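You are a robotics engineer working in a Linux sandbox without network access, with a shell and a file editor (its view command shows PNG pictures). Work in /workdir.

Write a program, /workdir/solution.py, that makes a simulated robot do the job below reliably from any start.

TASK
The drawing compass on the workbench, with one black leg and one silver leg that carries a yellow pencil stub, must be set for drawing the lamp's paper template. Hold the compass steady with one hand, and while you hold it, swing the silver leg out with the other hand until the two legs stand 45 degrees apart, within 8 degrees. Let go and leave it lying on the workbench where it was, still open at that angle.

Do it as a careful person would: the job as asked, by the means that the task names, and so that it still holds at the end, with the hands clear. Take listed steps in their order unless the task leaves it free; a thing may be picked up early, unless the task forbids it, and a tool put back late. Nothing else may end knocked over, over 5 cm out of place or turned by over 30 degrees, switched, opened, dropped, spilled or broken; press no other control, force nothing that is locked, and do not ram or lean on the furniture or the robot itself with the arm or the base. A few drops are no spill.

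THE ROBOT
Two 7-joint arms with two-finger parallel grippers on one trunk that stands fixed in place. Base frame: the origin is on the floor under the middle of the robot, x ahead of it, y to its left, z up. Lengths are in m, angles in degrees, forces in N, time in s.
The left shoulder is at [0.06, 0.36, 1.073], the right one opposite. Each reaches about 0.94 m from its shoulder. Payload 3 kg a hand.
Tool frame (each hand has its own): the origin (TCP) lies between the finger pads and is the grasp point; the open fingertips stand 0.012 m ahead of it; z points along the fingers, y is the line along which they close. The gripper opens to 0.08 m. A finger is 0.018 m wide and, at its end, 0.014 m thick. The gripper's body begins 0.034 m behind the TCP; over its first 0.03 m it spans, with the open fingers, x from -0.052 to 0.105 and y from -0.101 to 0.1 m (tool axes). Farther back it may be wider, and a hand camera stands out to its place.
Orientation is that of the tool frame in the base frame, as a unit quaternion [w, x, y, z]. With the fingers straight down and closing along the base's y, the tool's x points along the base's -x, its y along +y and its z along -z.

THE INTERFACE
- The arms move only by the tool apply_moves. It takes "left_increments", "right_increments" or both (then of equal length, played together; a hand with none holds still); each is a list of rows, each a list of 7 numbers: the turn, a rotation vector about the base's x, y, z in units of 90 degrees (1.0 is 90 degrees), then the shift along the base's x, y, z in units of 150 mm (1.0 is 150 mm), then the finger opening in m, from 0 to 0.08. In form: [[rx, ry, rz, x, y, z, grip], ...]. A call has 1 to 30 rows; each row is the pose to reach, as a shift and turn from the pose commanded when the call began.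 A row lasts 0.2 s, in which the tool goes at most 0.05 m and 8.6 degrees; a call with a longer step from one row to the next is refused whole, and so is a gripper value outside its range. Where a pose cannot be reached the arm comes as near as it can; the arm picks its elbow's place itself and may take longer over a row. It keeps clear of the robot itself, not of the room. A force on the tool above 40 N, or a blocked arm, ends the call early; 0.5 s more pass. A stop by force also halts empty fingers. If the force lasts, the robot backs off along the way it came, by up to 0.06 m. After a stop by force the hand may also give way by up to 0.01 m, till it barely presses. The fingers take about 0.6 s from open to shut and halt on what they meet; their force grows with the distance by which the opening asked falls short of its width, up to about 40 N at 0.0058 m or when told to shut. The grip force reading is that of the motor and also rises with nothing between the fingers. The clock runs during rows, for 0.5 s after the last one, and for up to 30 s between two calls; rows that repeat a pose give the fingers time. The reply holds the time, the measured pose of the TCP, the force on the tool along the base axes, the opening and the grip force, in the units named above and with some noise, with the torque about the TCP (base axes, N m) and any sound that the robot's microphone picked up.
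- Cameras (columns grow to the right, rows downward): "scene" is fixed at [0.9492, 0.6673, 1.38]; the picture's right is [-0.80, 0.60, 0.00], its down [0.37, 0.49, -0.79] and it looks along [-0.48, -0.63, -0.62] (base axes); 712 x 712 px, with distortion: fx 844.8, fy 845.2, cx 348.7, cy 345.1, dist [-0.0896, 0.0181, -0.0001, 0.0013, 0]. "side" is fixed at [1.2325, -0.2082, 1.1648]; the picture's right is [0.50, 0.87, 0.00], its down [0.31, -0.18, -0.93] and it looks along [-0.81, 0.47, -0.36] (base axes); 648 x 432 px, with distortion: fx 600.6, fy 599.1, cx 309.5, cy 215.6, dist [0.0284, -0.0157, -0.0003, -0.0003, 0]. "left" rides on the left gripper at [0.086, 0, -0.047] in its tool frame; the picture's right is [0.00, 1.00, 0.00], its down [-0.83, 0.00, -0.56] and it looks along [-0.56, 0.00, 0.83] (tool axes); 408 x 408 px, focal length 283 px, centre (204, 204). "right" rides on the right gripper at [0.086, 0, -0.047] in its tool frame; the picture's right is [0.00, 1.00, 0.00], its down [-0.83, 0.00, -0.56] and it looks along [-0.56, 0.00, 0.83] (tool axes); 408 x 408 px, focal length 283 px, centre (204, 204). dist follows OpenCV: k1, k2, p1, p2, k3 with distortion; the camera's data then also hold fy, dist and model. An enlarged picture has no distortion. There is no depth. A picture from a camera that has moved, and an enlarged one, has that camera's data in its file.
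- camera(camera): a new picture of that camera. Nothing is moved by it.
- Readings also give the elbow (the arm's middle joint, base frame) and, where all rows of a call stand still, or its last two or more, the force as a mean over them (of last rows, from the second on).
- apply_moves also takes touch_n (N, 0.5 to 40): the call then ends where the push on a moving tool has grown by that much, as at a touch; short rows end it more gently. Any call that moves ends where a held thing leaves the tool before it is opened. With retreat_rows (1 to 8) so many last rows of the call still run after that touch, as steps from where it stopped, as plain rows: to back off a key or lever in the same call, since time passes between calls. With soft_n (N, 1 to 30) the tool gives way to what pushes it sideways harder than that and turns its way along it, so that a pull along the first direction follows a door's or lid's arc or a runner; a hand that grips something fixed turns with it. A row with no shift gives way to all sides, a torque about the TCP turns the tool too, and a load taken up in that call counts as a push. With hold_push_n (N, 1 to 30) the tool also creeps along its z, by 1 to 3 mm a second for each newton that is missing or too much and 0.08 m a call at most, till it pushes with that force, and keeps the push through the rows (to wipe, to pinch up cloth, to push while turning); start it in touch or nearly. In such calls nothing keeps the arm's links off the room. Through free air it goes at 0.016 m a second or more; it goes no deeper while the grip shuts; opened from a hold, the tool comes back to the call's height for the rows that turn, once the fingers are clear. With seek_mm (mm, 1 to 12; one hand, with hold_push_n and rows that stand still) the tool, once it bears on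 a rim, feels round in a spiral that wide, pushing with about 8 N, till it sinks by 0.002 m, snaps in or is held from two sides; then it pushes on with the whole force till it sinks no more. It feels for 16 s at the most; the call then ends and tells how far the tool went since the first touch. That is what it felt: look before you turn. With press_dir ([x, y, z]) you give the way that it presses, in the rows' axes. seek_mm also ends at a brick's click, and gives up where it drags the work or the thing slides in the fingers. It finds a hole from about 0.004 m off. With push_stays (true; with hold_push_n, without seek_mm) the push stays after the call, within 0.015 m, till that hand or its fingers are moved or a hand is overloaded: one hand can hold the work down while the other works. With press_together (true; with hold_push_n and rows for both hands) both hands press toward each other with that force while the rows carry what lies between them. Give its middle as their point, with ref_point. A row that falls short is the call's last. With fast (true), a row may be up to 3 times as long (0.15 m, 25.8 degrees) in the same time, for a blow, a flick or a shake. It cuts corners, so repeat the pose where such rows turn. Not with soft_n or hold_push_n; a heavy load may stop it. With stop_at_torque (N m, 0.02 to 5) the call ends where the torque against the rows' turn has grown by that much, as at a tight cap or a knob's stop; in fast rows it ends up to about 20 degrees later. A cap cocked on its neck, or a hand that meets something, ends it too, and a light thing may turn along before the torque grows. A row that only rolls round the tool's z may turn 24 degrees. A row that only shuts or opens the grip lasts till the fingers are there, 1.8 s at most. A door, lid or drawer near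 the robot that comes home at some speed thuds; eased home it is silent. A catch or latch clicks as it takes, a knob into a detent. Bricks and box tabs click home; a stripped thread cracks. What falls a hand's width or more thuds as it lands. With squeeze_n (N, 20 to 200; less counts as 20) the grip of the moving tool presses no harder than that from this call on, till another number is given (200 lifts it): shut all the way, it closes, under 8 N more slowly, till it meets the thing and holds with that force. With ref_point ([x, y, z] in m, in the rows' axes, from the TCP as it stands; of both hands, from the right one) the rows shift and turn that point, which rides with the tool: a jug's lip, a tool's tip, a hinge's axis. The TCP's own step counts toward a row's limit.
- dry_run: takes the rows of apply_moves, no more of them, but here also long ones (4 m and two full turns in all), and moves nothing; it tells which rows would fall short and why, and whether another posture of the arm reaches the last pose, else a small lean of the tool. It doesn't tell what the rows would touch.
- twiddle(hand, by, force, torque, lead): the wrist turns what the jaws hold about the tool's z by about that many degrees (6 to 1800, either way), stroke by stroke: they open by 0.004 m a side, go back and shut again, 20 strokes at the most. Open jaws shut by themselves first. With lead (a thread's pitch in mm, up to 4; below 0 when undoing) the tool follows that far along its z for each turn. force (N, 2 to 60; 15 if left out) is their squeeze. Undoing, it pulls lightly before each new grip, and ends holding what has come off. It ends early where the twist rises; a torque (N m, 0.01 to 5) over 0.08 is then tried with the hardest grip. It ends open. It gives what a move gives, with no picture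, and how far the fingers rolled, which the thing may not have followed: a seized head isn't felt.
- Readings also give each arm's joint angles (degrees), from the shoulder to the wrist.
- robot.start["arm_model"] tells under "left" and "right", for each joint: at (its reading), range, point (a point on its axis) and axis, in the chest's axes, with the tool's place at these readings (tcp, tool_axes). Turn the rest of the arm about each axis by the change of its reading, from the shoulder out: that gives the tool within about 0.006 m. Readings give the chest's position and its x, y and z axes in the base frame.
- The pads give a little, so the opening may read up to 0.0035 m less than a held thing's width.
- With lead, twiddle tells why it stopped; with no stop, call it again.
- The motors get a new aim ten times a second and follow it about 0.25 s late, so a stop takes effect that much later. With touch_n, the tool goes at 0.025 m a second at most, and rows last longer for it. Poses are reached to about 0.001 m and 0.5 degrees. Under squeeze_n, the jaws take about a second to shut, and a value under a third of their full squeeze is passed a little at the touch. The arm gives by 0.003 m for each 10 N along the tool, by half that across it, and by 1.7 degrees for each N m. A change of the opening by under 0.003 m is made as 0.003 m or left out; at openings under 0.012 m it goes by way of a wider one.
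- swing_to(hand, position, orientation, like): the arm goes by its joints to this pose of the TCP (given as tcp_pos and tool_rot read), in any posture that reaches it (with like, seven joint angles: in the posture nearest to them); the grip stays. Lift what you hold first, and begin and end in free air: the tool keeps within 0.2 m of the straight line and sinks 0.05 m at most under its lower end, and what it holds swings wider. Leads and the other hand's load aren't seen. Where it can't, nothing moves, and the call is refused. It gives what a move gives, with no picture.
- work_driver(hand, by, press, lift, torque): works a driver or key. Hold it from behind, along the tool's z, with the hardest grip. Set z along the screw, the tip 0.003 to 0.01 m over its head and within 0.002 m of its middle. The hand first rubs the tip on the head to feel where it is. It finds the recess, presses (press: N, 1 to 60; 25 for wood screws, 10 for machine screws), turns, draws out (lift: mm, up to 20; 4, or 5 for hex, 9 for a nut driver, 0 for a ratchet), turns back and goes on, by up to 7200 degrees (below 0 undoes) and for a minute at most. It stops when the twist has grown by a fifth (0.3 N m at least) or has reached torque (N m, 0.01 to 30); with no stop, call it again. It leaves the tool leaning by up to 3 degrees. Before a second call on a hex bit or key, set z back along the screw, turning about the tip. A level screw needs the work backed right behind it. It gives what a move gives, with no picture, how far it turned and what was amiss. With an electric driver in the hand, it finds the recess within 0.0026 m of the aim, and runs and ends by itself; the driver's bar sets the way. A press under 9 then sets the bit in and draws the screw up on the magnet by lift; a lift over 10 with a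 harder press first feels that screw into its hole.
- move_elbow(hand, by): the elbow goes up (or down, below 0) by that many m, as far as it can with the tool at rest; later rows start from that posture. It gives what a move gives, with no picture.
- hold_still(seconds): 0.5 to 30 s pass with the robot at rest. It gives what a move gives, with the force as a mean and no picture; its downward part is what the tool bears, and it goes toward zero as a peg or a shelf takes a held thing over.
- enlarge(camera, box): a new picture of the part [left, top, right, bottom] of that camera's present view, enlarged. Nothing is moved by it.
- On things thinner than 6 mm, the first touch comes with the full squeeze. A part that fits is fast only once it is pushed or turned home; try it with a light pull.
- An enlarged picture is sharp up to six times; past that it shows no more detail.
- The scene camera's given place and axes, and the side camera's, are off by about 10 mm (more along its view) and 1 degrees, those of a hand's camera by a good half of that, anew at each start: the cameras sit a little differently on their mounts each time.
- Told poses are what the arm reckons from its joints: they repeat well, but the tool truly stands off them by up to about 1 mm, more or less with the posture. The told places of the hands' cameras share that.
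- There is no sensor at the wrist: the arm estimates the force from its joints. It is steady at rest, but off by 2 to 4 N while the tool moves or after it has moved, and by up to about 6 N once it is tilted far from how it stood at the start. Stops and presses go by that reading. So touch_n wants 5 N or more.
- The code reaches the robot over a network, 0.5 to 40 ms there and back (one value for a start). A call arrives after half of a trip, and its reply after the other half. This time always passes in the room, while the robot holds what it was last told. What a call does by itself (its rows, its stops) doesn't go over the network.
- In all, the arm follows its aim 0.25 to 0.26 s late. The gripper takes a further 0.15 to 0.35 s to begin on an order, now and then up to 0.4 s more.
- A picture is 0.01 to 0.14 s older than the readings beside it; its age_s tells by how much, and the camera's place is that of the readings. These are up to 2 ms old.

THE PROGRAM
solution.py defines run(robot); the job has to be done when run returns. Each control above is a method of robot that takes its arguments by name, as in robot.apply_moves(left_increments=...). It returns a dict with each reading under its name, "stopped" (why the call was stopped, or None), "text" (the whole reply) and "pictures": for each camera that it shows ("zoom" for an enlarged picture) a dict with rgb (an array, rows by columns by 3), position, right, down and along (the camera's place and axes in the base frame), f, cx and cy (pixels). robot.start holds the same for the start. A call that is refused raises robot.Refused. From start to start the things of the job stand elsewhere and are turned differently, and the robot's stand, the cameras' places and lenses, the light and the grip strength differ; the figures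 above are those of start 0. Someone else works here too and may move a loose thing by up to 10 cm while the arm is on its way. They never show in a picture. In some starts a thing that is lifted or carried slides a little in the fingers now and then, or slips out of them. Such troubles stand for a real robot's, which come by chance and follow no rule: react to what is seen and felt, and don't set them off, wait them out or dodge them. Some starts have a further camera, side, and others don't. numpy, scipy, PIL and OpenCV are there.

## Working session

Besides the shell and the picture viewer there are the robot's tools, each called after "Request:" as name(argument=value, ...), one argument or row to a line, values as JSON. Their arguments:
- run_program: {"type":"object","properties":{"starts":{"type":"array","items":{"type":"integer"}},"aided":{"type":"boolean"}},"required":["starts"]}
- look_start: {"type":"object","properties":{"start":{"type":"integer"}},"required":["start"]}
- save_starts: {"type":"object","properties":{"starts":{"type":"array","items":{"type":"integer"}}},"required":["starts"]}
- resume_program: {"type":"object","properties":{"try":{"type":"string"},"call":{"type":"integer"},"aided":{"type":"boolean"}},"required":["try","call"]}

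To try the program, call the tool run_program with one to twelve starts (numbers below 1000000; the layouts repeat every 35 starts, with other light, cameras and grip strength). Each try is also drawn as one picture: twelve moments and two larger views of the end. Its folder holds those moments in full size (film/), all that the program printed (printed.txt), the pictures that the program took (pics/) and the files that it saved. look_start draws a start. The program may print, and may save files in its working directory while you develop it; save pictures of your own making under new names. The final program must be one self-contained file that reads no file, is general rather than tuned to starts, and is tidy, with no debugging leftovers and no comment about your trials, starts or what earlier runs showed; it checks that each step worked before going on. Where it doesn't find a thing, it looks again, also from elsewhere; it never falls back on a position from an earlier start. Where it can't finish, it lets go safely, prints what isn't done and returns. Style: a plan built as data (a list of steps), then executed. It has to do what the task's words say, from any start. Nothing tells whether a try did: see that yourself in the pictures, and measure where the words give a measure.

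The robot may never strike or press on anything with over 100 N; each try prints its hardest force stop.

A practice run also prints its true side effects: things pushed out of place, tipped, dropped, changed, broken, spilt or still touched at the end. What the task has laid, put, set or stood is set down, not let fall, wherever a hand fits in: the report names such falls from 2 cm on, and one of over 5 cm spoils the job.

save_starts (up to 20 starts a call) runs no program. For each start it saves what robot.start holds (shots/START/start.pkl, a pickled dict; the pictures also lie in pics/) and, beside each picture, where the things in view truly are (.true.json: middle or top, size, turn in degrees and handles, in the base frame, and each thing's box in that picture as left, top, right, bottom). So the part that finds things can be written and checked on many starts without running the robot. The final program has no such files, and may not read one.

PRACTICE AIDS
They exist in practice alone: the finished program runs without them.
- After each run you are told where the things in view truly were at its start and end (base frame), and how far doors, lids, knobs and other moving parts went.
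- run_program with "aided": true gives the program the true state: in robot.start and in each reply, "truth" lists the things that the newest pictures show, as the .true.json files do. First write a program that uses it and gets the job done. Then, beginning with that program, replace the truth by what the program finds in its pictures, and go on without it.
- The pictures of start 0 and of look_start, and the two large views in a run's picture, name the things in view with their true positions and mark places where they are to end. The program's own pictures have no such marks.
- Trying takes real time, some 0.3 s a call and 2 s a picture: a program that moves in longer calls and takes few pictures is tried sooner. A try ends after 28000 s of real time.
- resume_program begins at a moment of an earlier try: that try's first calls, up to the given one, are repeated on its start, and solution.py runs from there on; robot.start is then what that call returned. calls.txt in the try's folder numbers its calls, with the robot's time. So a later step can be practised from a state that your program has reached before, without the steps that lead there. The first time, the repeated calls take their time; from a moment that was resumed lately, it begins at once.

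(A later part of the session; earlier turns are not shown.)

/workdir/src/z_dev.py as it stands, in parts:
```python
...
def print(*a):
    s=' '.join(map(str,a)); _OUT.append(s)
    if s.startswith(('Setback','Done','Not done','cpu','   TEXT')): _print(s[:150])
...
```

```bash
cd /workdir && cat src/c_plan.py
```

```text
# ---------------------------------------------------------- arms and grips

OPENING, NARROW, LOOSE = 0.024, 0.015, 0.009
LIFT = 0.016
HOVER = shift(z=-0.06)
DOWN = spin("y", 180)
ROLL_MIDDLE = {"left": -45.0, "right": 45.0}

# The hand as boxes (x from, x to, half width in y, z from, z to) in its tool frame.
HAND = np.array([
    (-9, 9, 26, -20, 12), (-11, 11, 39, -38, -20), (-24, 24, 103, -62, -34),
    (-32, 32, 105, -100, -62), (-53, -20, 19, -84, -34), (74, 112, 15, -84, -38),
    (25, 80, 10, -108, -55), (-34, 34, 96, -152, -100), (-44, 44, 44, -295, -100)]) * MM
HAND_LOW = HAND[:, [0, 2, 3]] * (1, -1, 1)
HAND_HIGH = HAND[:, [1, 2, 4]]
FINGERTIPS = np.array([(x, y, 12) for x in (-9, 9) for y in (-25, 25)]) * MM


def hand_corners():
    return np.array([list(itertools.product(*zip(low, high))) for low, high in zip(HAND_LOW, HAND_HIGH)])


def hand_edges(spacing):
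    return np.vstack([np.linspace(a, b, int(norm(a - b) / spacing) + 2)
                      for corners in hand_corners() for a, b in itertools.combinations(corners, 2)
                      if np.count_nonzero(a - b) == 1])


HAND_POINTS = np.unique(hand_edges(0.018).round(5), axis=0)


def hand_gap(one, other):
    """The room between two hands at these tool poses."""
    def gap(relative):
        points = moved(relative, HAND_POINTS)[:, None]
        return norm(np.maximum(np.maximum(HAND_LOW - points, points - HAND_HIGH), 0)).min()
    relative = np.linalg.solve(one, other)
    return min(gap(relative), gap(np.linalg.inv(relative)))


def wrist(tool):
    return tool[..., :3, 3] - 0.207 * tool[..., :3, 2]


def forearm(hand, tool):
    back = SHOULDER[hand] - wrist(tool)
    back /= norm(back)[..., None]
    return wrist(tool)[..., None, :] + np.arange(0, 0.4, 0.075)[:, None] * back[..., None, :]


def arm_gap(hand, tool, other_tool):
    """The room between the two forearms."""
    one, other = forearm(hand, tool), forearm(OTHER[hand], other_tool)
    return norm(one[..., :, None, :] - other[..., None, :, :]).min((-1, -2)) - 0.15


def shoulder_seen(hand, tool):
    """The shoulder's x, y and z from the wrist, in the tool's axes."""
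    return np.einsum("...i,...ij->j...", SHOULDER[hand] - wrist(tool), tool[..., :3, :3])


def wrist_roll(hand, tool):
    """How far the last joint stands from the middle of its range."""
    x, y, _ = shoulder_seen(hand, tool)
    return wrap(np.degrees(np.arctan2(y, x)) - ROLL_MIDDLE[hand])


def spare_reach(hand, tool):
    """How much farther the arm could stretch; below 0 also where the wrist can't roll so far."""
    x, y, z = shoulder_seen(hand, tool)
    return np.where(np.abs(wrist_roll(hand, tool)) < 154, 0.719 - np.hypot(np.hypot(x, y) - 0.088, z), -1.0)


def pinch(part, camera_out, lean, cant):
    """The tool's pose in a part's frame, with a fingertip's corner on the bench.

    The fingers straddle the stem right at the hub, or the pencil's front end just
    clear of the clamp. The hand leans out toward the free end, away from the other hand.
    """
    if part == "body":
        root = spin("z", 180) @ shift(x=9.3 * MM)
    else:
        root = shift(*on_pencil(99)[:2] * MM) @ spin("z", PENCIL_SLANT)
    tip = shift(9 * MM * np.cos(np.radians(lean)), 0, np.sin(np.radians([lean, abs(cant)])) @ (9 * MM, 25 * MM))
    return root @ tip @ spin("x", cant) @ spin("y", lean) @ spin("z", 180 * camera_out) @ DOWN @ shift(z=-12 * MM)


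# A camera on the outer side would meet the bench at more lean, one on the inner
# side the other hand at less. A little cant to the side lengthens the reach, but
# only fairly upright hands hold firmly enough to bear the hinge's friction.
STYLES = [(camera_out, lean, cant) for cant in (0, -5, 5)
          for camera_out, lean in ((True, 8), (True, 14), (True, 19), (False, 31), (False, 36))]
UPRIGHT = [style for style, (camera_out, _, cant) in enumerate(STYLES) if camera_out and not cant]
PINCHES = {part: np.array([pinch(part, *style) for style in STYLES]) for part in ("body", "leg")}
LEAN_COST = {part: weight * np.array([lean ** 2 + 80 * cant ** 2 for _, lean, cant in STYLES])
             for part, weight in (("body", 0.15), ("leg", 0.03))}
Grip = namedtuple("Grip", "hand part style")


def tool_for(grip, compass):
    return compass.frame(grip.part) @ PINCHES[grip.part][grip.style]


def as_held(grip, tool, compass):
    """Where the compass is, going by the tool that has this grip."""
    frame = tool @ np.linalg.inv(PINCHES[grip.part][grip.style])
    heading = np.degrees(np.arctan2(frame[1, 0], frame[0, 0]))
    return compass._replace(x=frame[0, 3], y=frame[1, 3], yaw=heading + compass.angle * (grip.part == "leg"))


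def short_of(room, wanted, weight):
    """A cost that grows by the weight for each mm of room missing; endless with none at all."""
    return np.where(room > 0, weight * np.maximum(wanted - room, 0) / MM, np.inf)


# ---------------------------------------------------------------- planning

# Costs count like so many mm of sliding.
ANY_SLIDE, NO_FOOTING, EXTRA_ROUND = 120, 200, 500
OVERSHOOT = 6.0
Plan = namedtuple("Plan", "cost steps rest")
NO_PLAN = Plan(np.inf, None, None)


def slides(compass, span, step, most_turn, turn_step):
    """Places round a compass, nearest first, each with a measure of how far off it is."""
    shifts = np.arange(-span, span + step / 2, step).round(4)
    turns = np.arange(-most_turn, most_turn + 1, turn_step)
    for far, move in sorted((np.hypot(dx, dy) / MM + 1.2 * abs(turn), (dx, dy, turn))
                            for dx in shifts for dy in shifts for turn in turns):
        yield far, compass.slid(*move)


def sliding(grip, start, end):
    far, turn = start.offset(end)
    return [("slide", end, grip)] if far > 3 * MM or turn > 3 else []


class Planner:
    """Picks hands, grips and places by their costs, and writes them down as steps."""

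    def __init__(self, bench, compass, home, shunned):
        self.bench, self.compass, self.shunned = bench, compass, shunned
        self.home = home._replace(z=compass.z, angle=GOAL)

    def strain(self, hand, part, *stages):
        """For each style of pinching the part: the cost of doing so at all these stages."""
        worst = 0.0
        for compass in stages:
            tools = compass.frame(part) @ PINCHES[part]
            spare = np.minimum(spare_reach(hand, tools), spare_reach(hand, tools @ HOVER))
            cost = short_of(spare - 2 * MM, 12 * MM, 2)
            within = np.isfinite(cost)
            cost[within] += self.bench.crowding(moved(tools[within], HAND_POINTS))
            worst = np.maximum(worst, cost)
        return worst

    def awkwardness(self, hand, part):
        return LEAN_COST[part] + [40 * self.shunned.count(Grip(hand, part, style)) for style in range(len(STYLES))]

    def footing(self, part, compass):
        """For each style: whether the compass lies flat and the lowest fingertip comes down on the bench."""
        tips = moved(compass.frame(part) @ PINCHES[part], FINGERTIPS)
        flat = self.bench.inside(compass.points(FEET, np.array([False, True]))).min() > 5 * MM
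        return flat & ((self.bench.inside(tips) > 10 * MM) & (tips[..., 2] < compass.z + MM)).any(-1)

    def overhang(self, compass):
        """The cost of having the balance point or the hinge near the bench's edge, or beyond it."""
        inside = self.bench.inside(np.array([compass.balance_point(), compass[:3]]))
        return np.maximum((0.025, 0.008) - inside, 0) @ (6, 4) / MM

    def unrest(self, compass):
        """The cost of lying there: about to tip off, or against something."""
        return self.overhang(compass) + self.bench.crowding(compass.skeleton())

    def perch(self, compass):
        """The cost of being let go there."""
        return self.unrest(compass) if self.bench.inside(compass.balance_point()) > 0.01 else np.inf

    def passage(self, grip, start, end):
        """The cost of the way between two stages."""
        stages = start.way_to(end, 9)
        tools = np.array([tool_for(grip, stage) for stage in stages])
        spare = spare_reach(grip.hand, tools)
        if spare.min() < min(spare[0], 0):
            return np.inf
        return self.bench.crowding(moved(tools, HAND_POINTS)).max() + max(map(self.unrest, stages)) / 3

    def homes(self):
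        """Places that pass for where the compass was, with their costs."""
        return [(3 * far, place) for far, place in slides(self.home, 0.032, 0.008, 16, 8)
                if self.home.offset(place)[0] < 0.035]

    def carrying(self, grips, places):
        """One of these grips (with their costs) slides the compass to one of these places and lets go."""
        best = NO_PLAN
        for cost, place in places:
            if cost + min(grips.values()) >= best.cost:
                break
            cost += self.perch(place)
            strains = {where: self.strain(*where, place) for where in {grip[:2] for grip in grips}}
            for grip, own in grips.items():
                total = cost + own + strains[grip[:2]][grip.style]
                if total < best.cost:
                    total += self.passage(grip, self.compass, place)
                if total < best.cost:
                    steps = [("catch", grip), ("carry", place, grip)]
                    if self.footing(grip.part, self.compass)[grip.style]:
                        steps = [("take", grip), *sliding(grip, self.compass, place)]
                    best = Plan(total, [*steps, ("leave", grip.hand)], place)
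        return best

    def moving(self, places):
        """Either hand takes the compass to one of these places."""
        grips = {}
        for hand, part in itertools.product(SHOULDER, PINCHES):
            costs = self.strain(hand, part, self.compass) + self.awkwardness(hand, part)
            for style, footing in enumerate(self.footing(part, self.compass)):
                grips[Grip(hand, part, style)] = costs[style] + NO_FOOTING * (not footing)
        return self.carrying(grips, places)

    def fetching(self):
        """Either hand brings the compass to where it lies well on the bench, in easy reach of an upright hand."""
        def handy(place):
            return self.bench.inside(place.skeleton()).min() > 0.015 and any(
                ((self.strain(hand, part, place) < 10) & self.footing(part, place))[UPRIGHT].any()
                for hand, part in itertools.product(SHOULDER, PINCHES))

        places = ((far, place) for far, place in slides(self.compass, 0.2, 0.02, 90, 10) if far > 15 and handy(place))
        return self.moving(places)._replace(rest=None)

    def stowing(self, grips):
        """Steps by which hands that hold the compass get rid of it where it can't fall."""
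        plan = NO_PLAN
        if self.overhang(self.compass):
            plan = self.carrying(dict.fromkeys(grips, 0), ((far / 2, place) for far, place
                                                           in slides(self.compass, 0.06, 0.015, 90, 15)))
        (_, keeper), *steps = plan.steps or [("take", grips[0]), ("leave", grips[0].hand)]
        return [("leave", grip.hand) for grip in grips if grip != keeper] + steps

    def haven(self, grips):
        """Where the compass could fall as it lies: the place in reach of all these grips where it lies best."""
        least, best = np.inf, None
        if np.isinf(self.perch(self.compass)):
            for far, place in slides(self.compass, 0.06, 0.01, 45, 5):
                cost = far / 2 + self.perch(place)
                for grip in grips:
                    if cost < least:
                        cost += self.strain(grip.hand, grip.part, place)[grip.style]
                    if cost < least:
                        cost += self.passage(grip, self.compass, place)
                if cost < least:
                    least, best = cost, place
        return best

    def pairing(self, opened):
        """The cost of each style of holding the stem beside each style of holding the pencil."""
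        room = np.zeros((len(STYLES),) * 2)
        heights = (shift(), shift()), (shift(), HOVER), (HOVER, shift())
        for stem, pencil in itertools.product(UPRIGHT, UPRIGHT):
            room[stem, pencil] = min(hand_gap(stage.frame("body") @ PINCHES["body"][stem] @ a,
                                              stage.frame("leg") @ PINCHES["leg"][pencil] @ b)
                                     for stage in (self.compass, opened) for a, b in heights)
        return short_of(room - 20 * MM, 8 * MM, 8)

    def crew(self, holder, pairing):
        """With this hand on the stem, for each pair of styles: what it costs wherever the work is done,
        who grips first and who takes the compass back (0 holder, 1 mover, 2 an extra round), and where to."""
        homes, costs = self.homes(), pairing
        fetch, back, rests = [], [], []
        for hand, part, shape in ((holder, "body", (-1, 1)), (OTHER[holder], "leg", (1, -1))):
            ends = np.array([cost + self.perch(place) + self.strain(hand, part, place) for cost, place in homes])
            rests.append([homes[i][1] for i in ends.argmin(0)])
            back.append(ends.min(0).reshape(shape) + 10 * (part == "leg"))
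            start = np.where(self.footing(part, self.compass), self.strain(hand, part, self.compass), np.inf)
            fetch.append(start.reshape(shape) + 10 * (part == "leg"))
            costs = costs + self.awkwardness(hand, part).reshape(shape)
        fetch, back = np.array(np.broadcast_arrays(*fetch)), np.array(np.broadcast_arrays(*back, EXTRA_ROUND))
        return holder, costs + fetch.min(0) + back.min(0), fetch.argmin(0), back.argmin(0), rests

    def job_at(self, work, grips, first, last, rests):
        """The plan for opening the compass at this place, with the cost of its passages."""
        now, done = self.compass, work._replace(angle=GOAL)
        cost = self.passage(grips[1], work, done)
        if last == 2:
            cost, ending, rest = cost + self.perch(done), [("leave", grip.hand) for grip in grips[::-1]], None
        else:
            grip, rest = grips[last], rests[last][grips[last].style]
            cost += self.passage(grip, done, rest)
            ending = [("leave", OTHER[grip.hand]), *sliding(grip, done, rest), ("leave", grip.hand)]
        return Plan(cost + self.passage(grips[first], now, work),
                    [("take", grips[first]), *sliding(grips[first], now, work), ("take", grips[1 - first]),
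                     ("seat", grips[0]), ("swing", grips[1]), ("secure", *grips), *ending], rest)

    def opening(self):
        """The best plan for setting the angle."""
        swung = GOAL + np.copysign(OVERSHOOT, GOAL - self.compass.angle)
        pairing = self.pairing(self.compass._replace(angle=swung))
        crews = [self.crew(holder, pairing) for holder in SHOULDER]
        least = min(crew[1].min() for crew in crews)
        best = NO_PLAN
        for far, work in slides(self.compass, 0.24, 0.02, 100, 10):
            far += ANY_SLIDE * (far > 0)
            if far + least >= best.cost:
                break
            opened = work._replace(angle=swung)
            for holder, costs, first, last, rests in crews:
                costs = far + costs + self.strain(holder, "body", work)[:, None]
                if costs.min() >= best.cost:
                    continue
                costs += self.strain(OTHER[holder], "leg", work, opened)
                if costs.min() >= best.cost:
                    continue
                stems = (work.frame("body") @ PINCHES["body"])[:, None]
                for stage in (work, opened):
                    costs += short_of(arm_gap(holder, stems, stage.frame("leg") @ PINCHES["leg"]) - 28 * MM, 30 * MM, 1)
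                styles = np.unravel_index(costs.argmin(), costs.shape)
                if costs[styles] < best.cost:
                    grips = Grip(holder, "body", styles[0]), Grip(OTHER[holder], "leg", styles[1])
                    plan = self.job_at(work, grips, first[styles], last[styles], rests)
                    if plan.cost + costs[styles] < best.cost:
                        best = plan._replace(cost=plan.cost + costs[styles])
        return best
```

```bash
cd /workdir && cat src/d_job.py
```

```text
# ------------------------------------------------------------------ moving

ALOFT = 1.06
GIVE = 0.3 * MM     # of an arm, for each N on the tool
STANDBY = {hand: shift(0.42, 1.25 * shoulder[1], ALOFT) @ DOWN for hand, shoulder in SHOULDER.items()}
FINGERS = (np.array([(-11, 12, -38), (-11, -32, -38)]) * MM, np.array([(9, 32, 12), (9, -12, 12)]) * MM)


def glide(hand, start, end, step=0.03):
    """Poses along the straight line, turning the way that the wrist's roll allows."""
    headings = [np.degrees(np.arctan2(-tool[0, 1], tool[1, 1])) for tool in (start, end)]
    roll = wrist_roll(hand, end) - wrist_roll(hand, start)
    turn = roll + wrap(headings[1] - headings[0] - roll)
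    tilt = (rotation_of(start).inv() * rotation_of(spin("z", -turn) @ end)).as_rotvec()
    way = (end - start)[:3, 3]
    count = int(max(norm(way) / step, (abs(turn) + np.degrees(norm(tilt))) / 5.5)) + 1
    return [shift(*(start[:3, 3] + t * way)) @ spin("z", t * turn)
            @ turned(rotation_of(start) * Rotation.from_rotvec(t * tilt))
            for t in np.arange(1, count + 1) / count]


class Arms:
    """The robot's two arms, moved by absolute poses."""

    def __init__(self, robot):
        self.robot, self.reading = robot, robot.start
        self.opening = {hand: 0.08 for hand in SHOULDER}
        self.mounts = {hand: Mount() for hand in SHOULDER}
        for hand, mount in self.mounts.items():
            mount.learn(View(robot.start["pictures"][hand]), self.tool(hand), self.width(hand))

    def tool(self, hand):
        w, *xyz = self.reading[hand + "_tool_rot"]
        return shift(*self.reading[hand + "_tcp_pos"]) @ turned(Rotation.from_quat([*xyz, w]))

    def width(self, hand):
        return self.reading[hand + "_gripper_width"]

    def rows(self, paths):
        """The arguments for a move along paths, which give equally many poses for each moving hand."""
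        def row(hand, pose):
            start = self.tool(hand)
            turn = rotation_of(pose @ np.linalg.inv(start)).as_rotvec(degrees=True)
            return np.r_[turn / 90, (pose - start)[:3, 3] / 0.15, self.opening[hand]].tolist()

        return {hand + "_increments": [row(hand, pose) for pose in poses] for hand, poses in paths.items()}

    def play(self, paths, **options):
        """Go along the paths; returns why the hands stopped early, or None."""
        for first in range(0, max(map(len, paths.values())), 30):
            rows = self.rows({hand: poses[first:first + 30] for hand, poses in paths.items()})
            self.reading = self.robot.apply_moves(**rows, **options)
            if self.reading["stopped"]:
                break
        return self.reading["stopped"]

    def follow(self, paths, **options):
        """Go along the paths and make sure of arriving."""
        stopped = self.play({hand: poses + poses[-1:] for hand, poses in paths.items()}, **options)
        if stopped:
            raise Setback(f"a move ended early ({stopped})")
        leeway = 5 * MM + GIVE * options.get("touch_n", 0)
        for hand, poses in paths.items():
            miss = np.linalg.solve(poses[-1], self.tool(hand))
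            if norm(miss[:3, 3]) > leeway or np.degrees(rotation_of(miss).magnitude()) > 4:
                raise Setback(f"the {hand} hand fell short")

    def go(self, hand, goal, step=0.03, **options):
        self.follow({hand: glide(hand, self.tool(hand), goal, step)}, **options)

    def grope(self, hand, goal, force=5):
        """Go slowly toward the goal; returns whether the hand touched something on the way."""
        return bool(self.play({hand: glide(hand, self.tool(hand), goal, 2 * MM)}, touch_n=force))

    def can_follow(self, paths):
        sparse = {hand: poses[::-1][::len(poses) // 30 + 1][::-1] for hand, poses in paths.items()}
        return "would fall short" not in self.robot.dry_run(**self.rows(sparse))["text"]

    def travel(self, hand, goal, bench):
        """Go through free air, by way of the point that keeps best clear of the other hand and the things."""
        start, other = self.tool(hand), self.tool(OTHER[hand])
        low = min(start, goal, key=lambda tool: tool[2, 3])

        def route(up, out, bearing):
            via = shift(out * np.cos(bearing), out * np.sin(bearing), up) @ low
            return glide(hand, start, via) + glide(hand, via, goal)

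        def cost(poses):
            tools = np.array(poses)
            room = np.minimum([hand_gap(tool, other) for tool in tools], arm_gap(hand, tools, other) + 0.03)
            return (len(poses) + np.sum(np.maximum(0.06 - room, 0) ** 2) / 0.01 ** 2 + 1e4 * (room.min() < 5 * MM)
                    + 1e3 * (spare_reach(hand, tools).min() < 0) + bench.crowding(moved(tools, HAND_POINTS)).max())

        asides = [(0, 0), *itertools.product((0.07, 0.16), np.arange(8) * np.pi / 4)]
        routes = sorted((route(up, *aside) for up in (0.04, 0.13) for aside in asides), key=cost)
        self.follow({hand: next((poses for poses in routes[:10] if self.can_follow({hand: poses})), routes[0])})

    def jaws(self, hand, opening):
        self.opening[hand] = opening
        self.play({hand: [self.tool(hand)] * 5})

    def look(self, hand):
        """A picture from the hand's camera, which also teaches how that camera sits."""
        view = View(self.robot.camera(camera=hand)["pictures"][hand])
        self.mounts[hand].learn(view, self.tool(hand), self.width(hand))
        view.blinds = [(self.tool(OTHER[hand]), HAND_LOW, HAND_HIGH)]
        if self.opening[hand] == OPENING:
            view.blinds.append((self.tool(hand), *FINGERS))
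        return view

    def look_closer(self, hand, view, point):
        middle, half = view.project(point), 105 * view.pixels_per_mm(point)
        corner = np.clip(middle - half, 0, np.maximum(view.size - 2 * half, 0))
        box = np.r_[corner, np.minimum(corner + 2 * half, view.size)].astype(int).tolist()
        return View(self.robot.enlarge(camera=hand, box=box)["pictures"]["zoom"])

    def corrected(self, hand, view):
        return view.remounted(self.tool(hand), self.mounts[hand].error)


# ----------------------------------------------------------------- the job

ROUNDS, TIDYING_ROUNDS = 9, 3
GOOD_ENOUGH = 5.0   # an opening seen this near the goal is left as it is
TOLERANCE = 7.0     # what the task allows, less what a picture may be off
BENCH_HEIGHTS = np.arange(0.66, 0.91, 0.03)
THINNEST, THICKEST = 2 * MM, {"body": 7.5 * MM, "leg": 9 * MM}
SKIM = 0.7 * MM     # the fingertips' height over the bench
HOP = 10 * MM       # an overhanging compass is lifted so much, to clear the bench's edge
PUSH = 10 * MM      # the arms give so much for the push that wedges the hub between the holding fingers
PRYING = 4.3 / MM   # the stem's turn in the fingers, per widening of the jaws
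MOST_PRYING = 11.0  # turned farther than this, the stem would leave the fingers
HEIGHT_KNOWN, PLACE_KNOWN = np.array([(10, 10, 0.1), (0.5, 0.5, 3)]) * MM
Sighting = namedtuple("Sighting", "score compass bench")


class Job:
    """What is known of the compass and the hands, and the steps that a plan can name."""

    def __init__(self, robot):
        self.robot, self.arms = robot, Arms(robot)
        self.compass = self.bench = self.floor = self.home = self.rest = None
        self.touched = False
        self.flex, self.last_swing = 0.0, 0
        self.at_work = {}
        self.shunned = []

    # Looking

    def calibrate(self, hand):
        """Show a hand's camera its finger pads as they stand over a grip."""
        self.park(hand)
        self.arms.jaws(hand, OPENING)
        self.arms.look(hand)

    def heights(self):
        """The levels on which the compass may lie: just one, once the bench has been felt."""
        return [self.floor] if self.floor else BENCH_HEIGHTS

    def likely_places(self):
        """Where to look for the compass: where it was last, where a fixed camera shows it, all over the bench."""
        if self.compass:
            yield self.compass.middle()
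        for camera in ("scene", "side"):
            if camera in self.robot.start["pictures"]:
                view = View(self.robot.camera(camera=camera)["pictures"][camera])
                _, compass = find([view], (0.8, 0.0), 0.5, self.heights()[::2])
                if compass:
                    yield compass.middle()
        for x, y in itertools.product((0.8, 0.62), (0.15, -0.15, 0.4, -0.4)):
            yield np.array([x, y, np.median(self.heights())])

    def view_from_above(self, place):
        """Look at a place from three sides, and closer at what may be the compass."""
        arms = self.arms
        hand = min(SHOULDER, key=lambda hand: norm(place - SHOULDER[hand]))
        dx, dy, _ = place - SHOULDER[hand]
        ray = shift(*SHOULDER[hand][:2], ALOFT) @ spin("z", np.degrees(np.arctan2(dy, dx)))
        ahead = min(np.hypot(dx, dy) - 0.07, 0.77)
        self.park(OTHER[hand])
        arms.opening[hand] = 0.08
        views = []
        for back, aside in ((0.07, 0.05), (0.07, -0.05), (0.0, 0.0)):
            arms.go(hand, ray @ shift(ahead - back, aside) @ DOWN @ spin("y", -10))
            views.insert(0, arms.look(hand))
        views = [arms.corrected(hand, view) for view in views]
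        score, rough = find(views, place, 0.3, self.heights())
        sighting = Sighting(score, None, None)
        if rough:
            close = arms.corrected(hand, arms.look_closer(hand, views[0], rough.middle()))
            _, fine = fit([close], rough, np.array([0.02, 0.02, 0.01, 10, 10]))
            sighting = Sighting(score, Compass(*np.mean([rough, fine], 0)), Bench(views, rough))
        self.park(hand)
        return sighting

    def survey(self):
        best = Sighting(0.0, None, None)
        for place in self.likely_places():
            sighting = self.view_from_above(place)
            if sighting.compass and norm((sighting.compass.middle() - place)[:2]) > 0.07:
                sighting = self.view_from_above(sighting.compass.middle())
            best = max(best, sighting, key=lambda sighting: sighting.score)
            if best.score > 0.44:
                break
        if not best.compass:
            raise Setback("the compass is nowhere to be seen")
        self.compass, self.bench = best.compass._replace(z=self.floor or best.compass.z), best.bench
        if not self.touched:
            self.home = self.rest = self.compass
        self.flex = np.clip(self.flex + self.last_swing * (GOAL - self.compass.angle), -4, 8)
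        self.last_swing = 0

    def sight(self, view, guess, doubt):
        """From just above the grip: make sure that the compass is still there, and just where."""
        score, compass = fit([view], guess, np.array([*doubt, 5, 2]))
        far, turn = self.compass.offset(compass)
        if score < 0.27 or far > 0.014 or turn > 12:
            raise Setback("the compass isn't where it should be")
        self.compass = compass

    # Steps

    def holds(self):
        return [grip for hand, grip in self.at_work.items() if grip and self.arms.width(hand) > THINNEST]

    def hover(self, grip):
        """Bring the open hand over its grip; returns what its camera sees."""
        self.at_work[grip.hand] = None
        self.arms.opening[grip.hand] = OPENING
        self.arms.travel(grip.hand, tool_for(grip, self.compass) @ HOVER, self.bench)
        return self.arms.corrected(grip.hand, self.arms.look(grip.hand))

    def take(self, grip):
        """Grip a part at the bench's level, which the first hand feels."""
        first, view = not self.holds(), self.hover(grip)
        self.sight(view, self.compass, HEIGHT_KNOWN)
        floor = self.compass.z + self.feel_bench(grip, 16 * MM if first else 8 * MM)
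        if first and np.isfinite(floor):
            self.sight(view, self.compass._replace(z=floor), HEIGHT_KNOWN)
            self.floor = floor
        self.close_on(grip, max(floor + SKIM - self.compass.z, 0))

    def catch(self, grip):
        """Grip a part that sags over the bench's edge, at the height where it is seen."""
        self.sight(self.hover(grip), self.compass, PLACE_KNOWN)
        self.arms.opening[grip.hand] = NARROW
        self.close_on(grip, max(self.feel_bench(grip, 8 * MM) + SKIM, -2 * MM))

    def feel_bench(self, grip, depth):
        """Let the fingertips down till they touch twice alike; returns how much higher than expected."""
        arms, hand, tool = self.arms, grip.hand, tool_for(grip, self.compass)
        arms.go(hand, shift(z=LIFT) @ tool, 0.005, touch_n=8)
        last = np.inf
        for _ in range(4):
            if not arms.grope(hand, shift(z=-depth) @ tool):
                return -np.inf
            height = arms.tool(hand)[2, 3] - tool[2, 3]
            if abs(height - last) < 0.7 * MM and height < 6.5 * MM:
                return height
            last = height
            arms.go(hand, shift(z=height + 3 * MM) @ tool)
        raise Setback(f"something is under the {hand} hand's fingers")

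    def close_on(self, grip, height):
        """Shut the jaws; where they catch the hub or the clamp, try again a little farther out."""
        arms, hand = self.arms, grip.hand
        opening = arms.opening[hand]
        for _ in range(3):
            tool = shift(z=height) @ tool_for(grip, self.compass)
            arms.go(hand, tool)
            arms.jaws(hand, 0.0)
            if arms.width(hand) < THICKEST[grip.part]:
                break
            arms.jaws(hand, opening)
            outward = tool[:2, 3] - self.compass.middle()[:2]
            self.compass = self.compass.slid(*outward / norm(outward) * 3 * MM, 0)
        self.check_hold(grip)

    def check_hold(self, grip):
        if not THINNEST < self.arms.width(grip.hand) < THICKEST[grip.part]:
            raise Setback(f"the {grip.hand} hand has no proper hold")
        self.at_work[grip.hand], self.touched = grip, True

    def seat(self, grip):
        """While the pencil is held, slip the fingers along the stem up to the hub, where they hold best."""
        arms, hand = self.arms, grip.hand
        self.at_work[hand] = None
        arms.jaws(hand, LOOSE)
        arms.grope(hand, shift(*self.compass.frame("body")[:3, 0] * 12 * MM) @ arms.tool(hand), 8)
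        arms.jaws(hand, 0.0)
        self.check_hold(grip)
        self.compass = as_held(grip, arms.tool(hand), self.compass)

    def lead(self, grips, stages, limit):
        """Move the gripped parts through these stages, pushing no harder than the limit."""
        paths = {}
        for hand, part, _ in grips:
            held = np.linalg.solve(self.compass.frame(part), self.arms.tool(hand))
            paths[hand] = [stage.frame(part) @ held for stage in stages]
        if not self.arms.can_follow(paths):
            raise Setback("an arm can't make that move")
        self.arms.follow(paths, touch_n=limit)
        self.compass = stages[-1]
        if len(self.holds()) < len(self.at_work):
            raise Setback("the compass has slipped out of the fingers")

    def slide(self, place, *grips):
        far, turn = self.compass.offset(place)
        stages = self.compass.way_to(place._replace(angle=self.compass.angle), int(far / 0.006 + turn / 3) + 2)
        self.lead(grips, stages[1:], 12)

    def carry(self, place, grip):
        """Lift the compass clear of the bench's edge, take it to the place and set it down."""
        level = self.compass.z
        self.lead([grip], [self.compass._replace(z=level + HOP)], 12)
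        self.slide(place, grip)
        self.arms.grope(grip.hand, shift(z=-HOP) @ self.arms.tool(grip.hand))
        self.compass = self.compass._replace(z=level)

    def secure(self, *grips):
        """Before one hand lets go: where the compass could fall, both slide it farther onto the bench."""
        place = self.planner().haven(grips)
        if place:
            self.slide(place, *grips)

    def swing(self, grip):
        """Swing the leg past the goal by as much as the hold on the stem gives, and ease back.

        The hand also pushes and twists the pencil, which takes load off that hold;
        it does so more as the stem pries the jaws apart, but keeps clear of the other hand.
        """
        arms, holder, start = self.arms, OTHER[grip.hand], self.compass
        held = np.linalg.solve(start.frame("leg"), arms.tool(grip.hand))
        way, stand, snug = np.sign(GOAL - start.angle), arms.tool(holder), arms.width(holder)
        angle, prying, twist, push = start.angle, 0.0, 4.0, PUSH if way > 0 else -PUSH / 2
        self.lead([grip], start.way_to(start.pushed(push), 5)[1:], 30)
        while prying < MOST_PRYING and (rest := way * (GOAL - angle) + self.flex + prying) > 1.5:
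            aim = angle + way * min(rest, 8)
            stages = [start._replace(angle=aim).twisted(way * by) for by in np.linspace(twist, 0, 9)]
            stages = [stage.pushed(push * (1 + 0.5 * prying / MOST_PRYING)) for stage in stages
                      if hand_gap(stage.frame("leg") @ held, stand) > 10 * MM]
            if not stages:
                break
            self.lead([grip], self.compass.way_to(stages[0], 7)[1:] + stages[:1], 30)
            angle, prying = aim, PRYING * (arms.width(holder) - snug)
            twist = np.clip(3 + prying, twist, 8)
        eased = start._replace(angle=angle - way * (self.flex + prying))
        self.lead([grip], self.compass.way_to(eased, 8)[1:], 30)
        if abs(eased.angle - GOAL) > 4:
            raise Setback("the hold on the stem gives too much")
        self.last_swing = way

    def leave(self, hand):
        """Let go and get clear."""
        arms, tool = self.arms, self.arms.tool(hand)
        self.at_work[hand] = None
        if not arms.opening[hand]:
            arms.jaws(hand, OPENING if self.bench.inside(tool[:3, 3]) > 0 else NARROW)
            if arms.width(hand) < arms.opening[hand] - 4 * MM:
                raise Setback(f"the {hand} hand doesn't open")
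        if tool[2, 3] < self.compass.z + 0.04:
            free = shift(z=LIFT) @ tool
            arms.follow({hand: glide(hand, tool, free, 0.005) + glide(hand, free, tool @ HOVER, 0.015)})
        arms.travel(hand, STANDBY[hand], self.bench)
        del self.at_work[hand]

    def park(self, hand):
        if norm((self.arms.tool(hand) - STANDBY[hand])[:3, 3]) > 0.01:
            self.arms.go(hand, STANDBY[hand])

    # Rounds

    def planner(self):
        return Planner(self.bench, self.compass, self.home, self.shunned)

    def plan(self, tidy_only):
        """The steps that are still to do; with tidy_only, just those that put the compass back."""
        planner, (far, turn) = self.planner(), self.rest.offset(self.compass)
        if abs(self.compass.angle - GOAL) > GOOD_ENOUGH and not tidy_only:
            plan = planner.opening()
            plan = plan if plan.steps else planner.fetching()
        elif far > 0.012 or turn > 8:
            plan = planner.moving(planner.homes())
        else:
            return []
        if not plan.steps:
            raise Setback("the hands can't get at the compass where it lies")
        self.rest = plan.rest or self.home
        return plan.steps

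    def retreat(self):
        """The steps that get the hands clear, the empty ones first."""
        holds = self.holds()
        steps = [("leave", hand) for hand, grip in self.at_work.items() if grip not in holds]
        if holds:
            self.compass = as_held(holds[0], self.arms.tool(holds[0].hand), self.compass)
            steps += self.planner().stowing(holds)
        return steps

    def report(self, in_place):
        if not self.compass:
            return "Not done: the compass wasn't found."
        verdict = "Done" if in_place and abs(self.compass.angle - GOAL) <= TOLERANCE else "Not done"
        place = "lies in its place" if in_place else "may not be back in its place"
        return f"{verdict}: the compass {place}, open at {self.compass.angle:.0f} degrees of the {GOAL:.0f} wanted."

    def execute(self, steps):
        for name, *arguments in steps:
            try:
                getattr(self, name)(*arguments)
            except Setback:
                self.shunned += [grip for grip in arguments if isinstance(grip, Grip)]
                raise


def run(robot):
    job = Job(robot)
    troubles = (Setback, robot.Refused)
    preparations = [("calibrate", "left"), ("calibrate", "right")]
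    for number in range(ROUNDS + TIDYING_ROUNDS):
        try:
            job.execute([*preparations, ("survey",)])
            preparations = []
            steps = job.plan(tidy_only=number >= ROUNDS)
            if not steps:
                print(job.report(in_place=True))
                return
            job.execute(steps)
        except troubles as trouble:
            print(f"Setback: {trouble}.")
            for step in job.retreat():
                try:
                    job.execute([step])
                except troubles as further:
                    print(f"Setback while letting go: {further}.")
    print(job.report(in_place=False))
```

```bash
cd /workdir && ls runs/046_start461 runs/046_start461/film | head -60; tail -40 runs/046_start461/dev.txt; echo; cat tlamp.py; echo; cat src/z_dev.py; cat mk.sh
```

```text
runs/046_start461:
calls.txt
dev.txt
film
film.png
log.pkl
pics
printed.txt
solution.py

runs/046_start461/film:
00_0s.png
01_48s.png
02_73s.png
03_111s.png
04_172s.png
05_218s.png
06_312s.png
07_390s.png
08_545s.png
09_753s.png
10_835s.png
11_966s.png
  seat r:body:out19 pad=[-1.3, 1.2] F=2.0,4.0 t=833.5 w=0.0059,0.0056 g=28.9,29.2 Mz=-0.3,-0.02 true=(0.567 0.134 150 59) err=[-1.3, 1.2, -0.2, 1.2, -6.9]
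    lead 51.8 pad=[-1.0, -0.2] F=13.0,12.0 t=835.0 w=0.0059,0.0056 g=29.2,29.2 Mz=-0.23,0.13 true=(0.569 0.127 151 59) err=[-2.8, 4.8, -0.2, 0.2, -6.9]
    lead 39.8 pad=[-1.4, -1.9] F=9.0,10.0 t=837.1 w=0.0073,0.0063 g=28.5,29.3 Mz=-0.59,0.69 true=(0.564 0.122 157 59) err=[-12.5, -2.4, -0.2, -5.8, -18.9]
    lead 29.7 pad=[-2.2, -4.0] F=8.0,9.0 t=839.3 w=0.008,0.0084 g=29.2,28.8 Mz=-0.74,0.79 true=(0.560 0.114 164 59) err=[-17.6, -6.7, -0.2, -12.8, -28.9]
    lead 55.8 pad=[-0.6, 1.3] F=6.0,5.0 t=841.5 w=0.0059,0.0059 g=29.1,28.5 Mz=0.19,-0.36 true=(0.570 0.135 148 59) err=[0.4, 2.2, -0.2, 3.2, -2.8]
Setback: the hold on the stem gives too much.
retreat [('leave', 'left'), ('slide', '(0.584 0.132 151 56)', 'r:body:out19'), ('leave', 'right')]
  leave left pad=[-0.7, -0.1] F=1.0,1.0 t=851.3 w=0.0238,0.0056 g=0.1,29.1 Mz=0.13,0.04 true=(0.566 0.133 151 59) err=[-3.2, -0.1, -0.2, -0.4, -3.1]
  slide (0.584 0.132 151 56) r:body:out19 pad=[-0.7, 0.0] F=1.0,3.0 t=852.7 w=0.0238,0.0056 g=0.0,28.7 Mz=0.1,0.17 true=(0.580 0.132 152 59) err=[-4.1, -0.5, -0.2, -1.4, -3.1]
  leave right pad=None F=1.0,2.0 t=865.0 w=0.0238,0.0245 g=0.0,0.1 Mz=0.02,0.04 true=(0.580 0.132 152 59) err=[-4.1, -0.5, -0.2, -1.4, -3.1]
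    find 3 0.61 [-3.9, -1.1, -0.2, 0.4, -0.1]
    fit 1 score 0.91 guess [-3.9, -1.1, -0.2, 0.4, -0.1] -> [-4.0, -0.5, -1.6, 0.1, -0.4]
survey (0.583 0.131 152 59) err [-3.9, -0.8, -0.2, 0.2, -0.2] edge 0.583 0.0 inside 0.035 things 8771 t 877.4
plan [('take', 'l:leg:out14'), ('slide', '(0.785 0.173 165 45)', 'l:leg:out14'), ('leave', 'left')]
    fit 1 score 0.69 guess [-3.9, -0.8, -0.2, 0.2, -0.2] -> [0.5, -0.6, -0.2, -4.8, -5.1]
    feel 0.7
    fit 1 score 0.68 guess [0.5, -0.6, 0.5, -4.8, -5.1] -> [0.9, -1.7, 0.5, -5.1, -5.6]
    shut 0.0059
  take l:leg:out14 pad=None F=2.0,2.0 t=893.1 w=0.0059,0.0245 g=28.9,0.0 Mz=-0.36,-0.02 true=(0.578 0.132 152 59) err=[-0.9, -2.6, 0.5, -5.1, -5.6]
   stopped: stopped in row 3 (left hand): the force on the tool changed by as much as was asked; the commanded pose now lies on the row's line, as far along as the tool got
Setback: a move ended early (stopped in row 3 (left hand): the force on the tool changed by as much as was asked; the commanded pose now lies on the row's line, as far along as the tool got).
retreat [('leave', 'left')]
  leave left pad=None F=2.0,2.0 t=903.1 w=0.0238,0.0245 g=0.0,0.2 Mz=0.03,-0.01 true=(0.580 0.133 152 59) err=[-0.5, -1.8, 0.5, -5.1, -5.6]
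    find 3 0.62 [-6.5, -1.1, -2.5, 0.5, -0.2]
    fit 1 score 0.91 guess [-6.5, -1.1, -2.5, 0.5, -0.2] -> [-4.5, -0.2, -1.6, 0.1, -0.4]
survey (0.585 0.131 152 59) err [-5.5, -0.6, 0.5, 0.3, -0.3] edge 0.583 0.0 inside 0.036 things 8697 t 915.3
plan [('take', 'l:leg:in36'), ('slide', '(0.785 0.173 157 45)', 'l:leg:in36'), ('leave', 'left')]
    fit 1 score 0.89 guess [-5.5, -0.6, 0.5, 0.3, -0.3] -> [0.1, -5.9, 0.5, -1.6, -1.8]
    feel 0.0
    fit 1 score 0.89 guess [0.1, -5.9, 0.5, -1.6, -1.8] -> [0.1, -5.9, 0.5, -1.8, -2.0]
    shut 0.0059
  take l:leg:in36 pad=None F=1.0,1.0 t=932.4 w=0.0059,0.0245 g=29.0,0.1 Mz=-0.06,0.08 true=(0.579 0.135 150 59) err=[-0.6, -6.4, 0.5, 0.2, -2.0]
  slide (0.785 0.173 157 45) l:leg:in36 pad=None F=3.0,0.0 t=941.4 w=0.0059,0.0245 g=29.3,0.2 Mz=0.1,0.06 true=(0.784 0.167 157 59) err=[0.9, -6.0, 0.5, -0.1, -2.0]
  leave left pad=None F=2.0,1.0 t=952.2 w=0.0238,0.0245 g=0.1,0.0 Mz=0.03,0.03 true=(0.784 0.166 158 59) err=[1.7, -5.7, 0.5, -1.1, -2.0]
    find 3 0.69 [-3.7, -0.9, 0.0, -0.0, 0.2]
    fit 1 score 0.9 guess [-3.7, -0.9, 0.0, -0.0, 0.2] -> [-4.7, -0.2, -1.9, -0.1, -0.3]
survey (0.788 0.165 158 59) err [-4.2, -0.6, 0.5, -0.1, -0.0] edge 0.616 0.0 inside 0.206 things 10868 t 965.7
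plan []
Not done: the compass lies in its place, open at 59 degrees of the 45 wanted.
cpu 119

import pickle,sys,numpy as np,cv2
from core import *
log=pickle.load(open('runs/046_start461/log.pkl','rb'))
def surveys(log):
    looks=[]; pic=None
    for e in log:
        if e[0]=='pic':
            if e[1]=='zoom':
                vs=[View(p).remounted(l[2],looks[-1][1][5]) for p,l in looks[-3:]][::-1]
                yield vs,Compass(*e[3])
            pic=e[2]
        elif e[0]=='look': looks.append((pic,e))
S=list(surveys(log)); print(len(S))
lamp=np.array([0.958,0.31]); tiles=[]
for k in (0,len(S)-2):
    vs,c=S[k]; b=Bench(vs,c)
    near=(norm(b.things[:,:2]-lamp)<0.08)&(b.things[:,2]>0.8)
    goal=Compass(0,0,c.z,157,45); goal=goal.slid(*(np.array([0.785,0.173])-goal.middle()[:2]),0)
    g=Grip('left','leg',STYLES.index((False,36,0)))
    print(k,np.round(c.middle(),3),'lamp points',near.sum(),'crowding of in36 at home',b.crowding(moved(tool_for(g,goal),HAND_POINTS)),b.crowding(moved(tool_for(g,goal)@HOVER,HAND_POINTS)))
    tiles.append(np.clip(np.exp(vs[0].light)/3-15,0,255).astype(np.uint8))
cv2.imwrite('pics/lamp_views.png',np.hstack(tiles))



# ======== development wrapper
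import pickle as _pk, time as _tm
_SQ=None; _LOG=[]; _T={}; _OUT=[]
_print=print
def print(*a):
    s=' '.join(map(str,a)); _OUT.append(s)
    if s.startswith(('Setback','Done','Not done','cpu','   TEXT')): _print(s[:150])
def _truth():
    if 'compass leg' not in _T: return None
    l=_T['compass leg']; return Compass(l['pivot'][0],l['pivot'][1],0.78,_T['drawing compass']['yaw'],l['now'])
def _err(c):
    t=_truth()
    if t is None or c is None: return None
    d=np.linalg.solve(t.frame('body'),c.frame('body'))[:3,3]*1e3
    return np.round([*d,wrap(c.yaw-t.yaw),c.angle-t.angle],1).tolist()
class _R:
    def __init__(s,r): s._r=r; s.start=r.start; s.Refused=r.Refused; s._note('start',r.start)
    def _note(s,n,r):
        for t in r.get('truth',[]) or []: _T[t['name']]=t
        for k,p in (r.get('pictures') or {}).items():
            if n!='start': _LOG.append(('pic',k,p,_truth()))
    def __getattr__(s,n):
        f=getattr(s._r,n)
        def g(**k):
            if _SQ and n=='apply_moves': k['squeeze_n']=_SQ
            r=f(**k); s._note(n,r)
            if n=='dry_run' and 'short' in r['text']: print('   dry:',r['text'][:300])
            if n=='apply_moves':
                if r['stopped'] and k.get('touch_n')!=5: print('   stopped:',r['stopped'])
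                if 'ound' in r['text'] or 'hud' in r['text']: print('   TEXT',[l for l in r['text'].split('\n') if 'ound' in l or 'hud' in l])
            return r
        return g
def _g(x):
    if isinstance(x,Grip): return f"{x.hand[0]}:{x.part}:{'out' if STYLES[x.style][0] else 'in'}{STYLES[x.style][1]}{'c%d'%STYLES[x.style][2] if STYLES[x.style][2] else ''}"
    if isinstance(x,Compass): return '(%.3f %.3f %.0f %.0f)'%(*x.middle()[:2],x.yaw,x.angle)
    return str(x)
def _wrap(cls,name,after):
    f=getattr(cls,name)
    def g(self,*a,**k):
        r=f(self,*a,**k); after(self,r,*a); return r
    setattr(cls,name,g)
def _gap(j):
    t=_truth()
    for g in j.at_work.values():
        if g and g.part=='body' and t:
            return np.round(np.linalg.solve(t.frame('body'),as_held(g,j.arms.tool(g.hand),j.compass).frame('body'))[:2,3]*1e3,1).tolist()
def _state(j):
    r=j.arms.reading
    return f"pad={_gap(j)} F={np.round(np.hypot(*r['left_force'][:2]))},{np.round(np.hypot(*r['right_force'][:2]))} t={r['clock']} w={r['left_gripper_width']},{r['right_gripper_width']} g={r['left_grasp_force']},{r['right_grasp_force']} Mz={r['left_moment'][2]},{r['right_moment'][2]} true={_g(_truth())} err={_err(j.compass)}"
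_wrap(Job,'lead',lambda j,r,g,st,lim:(lim>15 or len(st)==1) and print('    lead',round(j.compass.angle,1),_state(j)))
for _n in ('take','catch','slide','carry','leave','secure','seat'): _wrap(Job,_n,lambda j,r,*a,_n=_n:print(' ',_n,*map(_g,a),_state(j)))
_wrap(Job,'survey',lambda j,r:print('survey',_g(j.compass),'err',_err(j.compass),'edge',np.round(j.bench.edge[0],3),np.round(j.bench.inward[1],2),'inside',round(j.bench.inside(j.compass.balance_point()),3),'things',len(j.bench.things),'t',j.arms.reading['clock']))
_wrap(Job,'plan',lambda j,r:print('plan',[(s[0],*map(_g,s[1:])) for s in r]))
_wrap(Job,'retreat',lambda j,r:print('retreat',[(s[0],*map(_g,s[1:])) for s in r]))
_wrap(Arms,'jaws',lambda a,r,h,o:o==0 and print('    shut',a.width(h)))
_gr=Arms.grope
def _grope(a,h,goal,force=5):
    t0=a.tool(h); r=_gr(a,h,goal,force)
    if force>5: print('    grope',r,np.round((a.tool(h)-t0)[:3,3]*1e3,1),a.reading[h+'_force'],a.reading['stopped'],a.width(h))
    return r
Arms.grope=_grope
_wrap(Job,'feel_bench',lambda j,r,g,d:print('    feel',round(r*1e3,1)))
_wrap(Arms,'look',lambda a,r,h:_LOG.append(('look',h,a.tool(h),a.tool(OTHER[h]),a.width(h),a.mounts[h].error.copy())))
_fit=fit
def fit(views,guess,doubt,*a):
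    r=_fit(views,guess,doubt,*a); doubt[0]<0.05 and _LOG.append(('fit',len(views),tuple(guess),doubt,r[0],tuple(r[1])))
    if doubt[0]<0.05: print('    fit',len(views),'score',round(r[0],2),'guess',_err(guess),'->',_err(r[1]) or _g(r[1]))
    return r
_find=find
def find(views,*a):
    r=_find(views,*a); print('    find',len(views),round(r[0],2),_err(r[1])); return r
_run=run
def run(robot):
    try: _run(_R(robot))
    finally:
        _pk.dump([tuple(tuple(y) if isinstance(y,Compass) else y for y in x) for x in _LOG],open('log.pkl','wb')); print('cpu',round(_tm.process_time())); open('dev.txt','w').write('\n'.join(_OUT)+'\n')
cd /workdir/src; cat a_head.py b_vision.py c_plan.py d_job.py > ../core.py
if [ "$1" = final ]; then cp ../core.py ../solution.py; else cat ../core.py z_dev.py > ../solution.py; fi
```

```bash
cd /workdir && tail -60 runs/046_start461/calls.txt | cut -c1-220; cat runs/046_start461/printed.txt | tail -20
```

```text
461 854.4 s apply_moves
462 856.7 s apply_moves
463 857.0 s dry_run
464 863.5 s apply_moves
465 865.0 s apply_moves
466 867.3 s apply_moves
467 867.4 s camera
468 869.3 s apply_moves
469 869.3 s camera
470 870.9 s apply_moves
471 870.9 s camera
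472 872.6 s enlarge
473 877.4 s apply_moves
474 877.6 s dry_run
475 882.3 s apply_moves
476 882.3 s camera
477 885.3 s apply_moves
478 888.0 s apply_moves
479 888.9 s apply_moves
480 890.2 s apply_moves
481 891.2 s apply_moves
482 893.1 s apply_moves
483 893.1 s dry_run
484 894.2 s apply_moves
485 896.1 s apply_moves
486 898.2 s apply_moves
487 898.4 s dry_run
488 903.1 s apply_moves
489 905.5 s apply_moves
490 905.5 s camera
491 907.4 s apply_moves
492 907.4 s camera
493 909.0 s apply_moves
494 909.0 s camera
495 910.7 s enlarge
496 915.3 s apply_moves
497 915.5 s dry_run
498 921.7 s apply_moves
499 921.7 s camera
500 924.6 s apply_moves
501 927.4 s apply_moves
502 928.3 s apply_moves
503 929.7 s apply_moves
504 930.7 s apply_moves
505 932.4 s apply_moves
506 932.4 s dry_run
507 939.2 s apply_moves
508 941.4 s apply_moves
509 943.4 s apply_moves
510 945.7 s apply_moves
511 945.9 s dry_run
512 952.2 s apply_moves
513 955.1 s apply_moves
514 955.2 s camera
515 957.1 s apply_moves
516 957.1 s camera
517 958.7 s apply_moves
518 958.7 s camera
519 960.4 s enlarge
520 965.7 s apply_moves
Setback: the hold on the stem gives too much.
Setback: the hold on the stem gives too much.
Setback: the hold on the stem gives too much.
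Setback: a move ended early (stopped in row 8 (right hand): the held thing left the tool; the commanded pose is now the measured one).
Setback: a move ended early (stopped in row 8 (left hand): the held thing left the tool; the commanded pose is now the measured one).
Setback: the hold on the stem gives too much.
Setback: the hold on the stem gives too much.
Setback: a move ended early (stopped in row 3 (left hand): the force on the tool changed by as much as was asked; the commanded pose now lies on the r
Not done: the compass lies in its place, open at 59 degrees of the 45 wanted.
cpu 119
```

```bash
cd /workdir && cat > solution.py <<'E'
def run(robot):
    robot.camera(camera="scene")
    r = robot.start
    print(r["left_tcp_pos"], r["left_tool_rot"], r["left_elbow"])
    for t in r.get("truth", []):
        print(t)
E
python3 - <<'E'
import json,glob
for f in sorted(glob.glob('/workdir/shots/*/'))[:0]: print(f)
import os
print(os.listdir('/workdir/shots')[:50])
E
```

```text
['3', '23', '33', '8', '5', '17', '26', '27', '21', '9', '2', '11', '25', '13', '6', '14', '19', '29', '30', '24', '7', '0', '31', '22', '20', '10', '18', '15', '32', '12', '16', '4', '1', '28', '34']
```

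Request:
resume_program(
  try="046_start461",
  call=508,
  aided=true,
)

```text
start 461: the program ran to its end; ended at 941 s after 1 calls; force stops 0; side effects: lamp body tipped; lamp body was pushed out of place; compass leg is still touched; picture: runs/047_start461/film.png
truly, at the start (base frame, m): drawing compass middle [0.784, 0.172, 0.786], turned 157.0 degrees; compass leg middle [0.78, 0.2, 0.786], turned to 12.0 degrees (shut 0.0, open 75.0); teaspoon middle [0.93, -0.115, 0.787], turned -8.0 degrees; paper sheet middle [0.955, -0.35, 0.78], its own corners [[0.847, -0.203, 0.78], [0.853, -0.5, 0.78], [1.063, -0.497, 0.78], [1.057, -0.2, 0.78]], 100% lying open
truly, at the end (base frame, m): drawing compass middle [0.783, 0.167, 0.786], turned 157.0 degrees; compass leg middle [0.83, 0.218, 0.786], turned to 58.9 degrees (shut 0.0, open 75.0); small powder cup middle [0.973, 0.178, 0.796], turned -90.0 degrees; pipe lamp body middle [0.998, 0.292, 0.833], turned -114.0 degrees; pipe cradle middle [0.92, 0.58, 0.798], turned -90.0 degrees; marked pipe middle [0.92, 0.58, 0.848], turned -90.0 degrees; instant glue bottle middle [1.15, 0.2, 0.823], turned -90.0 degrees; bracket box middle [1.045, 0.53, 0.8], turned -82.0 degrees; teaspoon middle [0.93, -0.115, 0.787], turned -8.0 degrees
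truly, parts that move: compass leg turns from 0 (shut) to 75 (open) degrees: 12 at the start, 12 to 58.9 on the way, 58.9 at the end
[0.8235, 0.2663, 0.7967] [0.185, 0.752, -0.585, 0.241] [0.3721, 0.3911, 1.165]
{'name': 'drawing compass', 'centre': [0.783, 0.167, 0.786], 'size': [0.167, 0.022, 0.012], 'yaw': 157.0, 'tilt': 2, 'foot_top_z': [0.778, 0.795]}
{'name': 'compass leg', 'centre': [0.83, 0.218, 0.786], 'handles': [[0.83, 0.218, 0.786]], 'moves': 'turns', 'axis': [0.02, -0.02, -1.0], 'pivot': [0.831, 0.147, 0.788], 'now': 58.9, 'shut_open': [0.0, 75.0]}
{'name': 'small powder cup', 'centre': [0.973, 0.178, 0.796], 'size': [0.064, 0.064, 0.033], 'yaw': -90.0, 'tilt': 0, 'foot_top_z': [0.78, 0.813]}
{'name': 'pipe lamp body', 'centre': [0.996, 0.294, 0.834], 'size': [0.129, 0.089, 0.112], 'yaw': -114.0, 'tilt': 41, 'foot_top_z': [0.762, 0.905]}
{'name': 'pipe cradle', 'centre': [0.92, 0.58, 0.798], 'size': [0.1, 0.09, 0.036], 'yaw': -90.0, 'tilt': 0, 'foot_top_z': [0.78, 0.816]}
{'name': 'marked pipe', 'centre': [0.92, 0.58, 0.848], 'size': [0.129, 0.089, 0.089], 'yaw': -90.0, 'tilt': 0, 'foot_top_z': [0.803, 0.892]}
{'name': 'instant glue bottle', 'centre': [1.15, 0.2, 0.823], 'size': [0.028, 0.028, 0.086], 'yaw': -90.0, 'tilt': 0, 'foot_top_z': [0.78, 0.866]}
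{'name': 'bracket box', 'centre': [1.045, 0.53, 0.8], 'size': [0.04, 0.07, 0.04], 'yaw': -82.0, 'tilt': 0, 'foot_top_z': [0.78, 0.82]}
{'name': 'teaspoon', 'centre': [0.93, -0.115, 0.787], 'size': [0.14, 0.029, 0.014], 'yaw': -8.0, 'tilt': 0, 'foot_top_z': [0.78, 0.794], 'handles': [[0.911, -0.112, 0.787]]}
```

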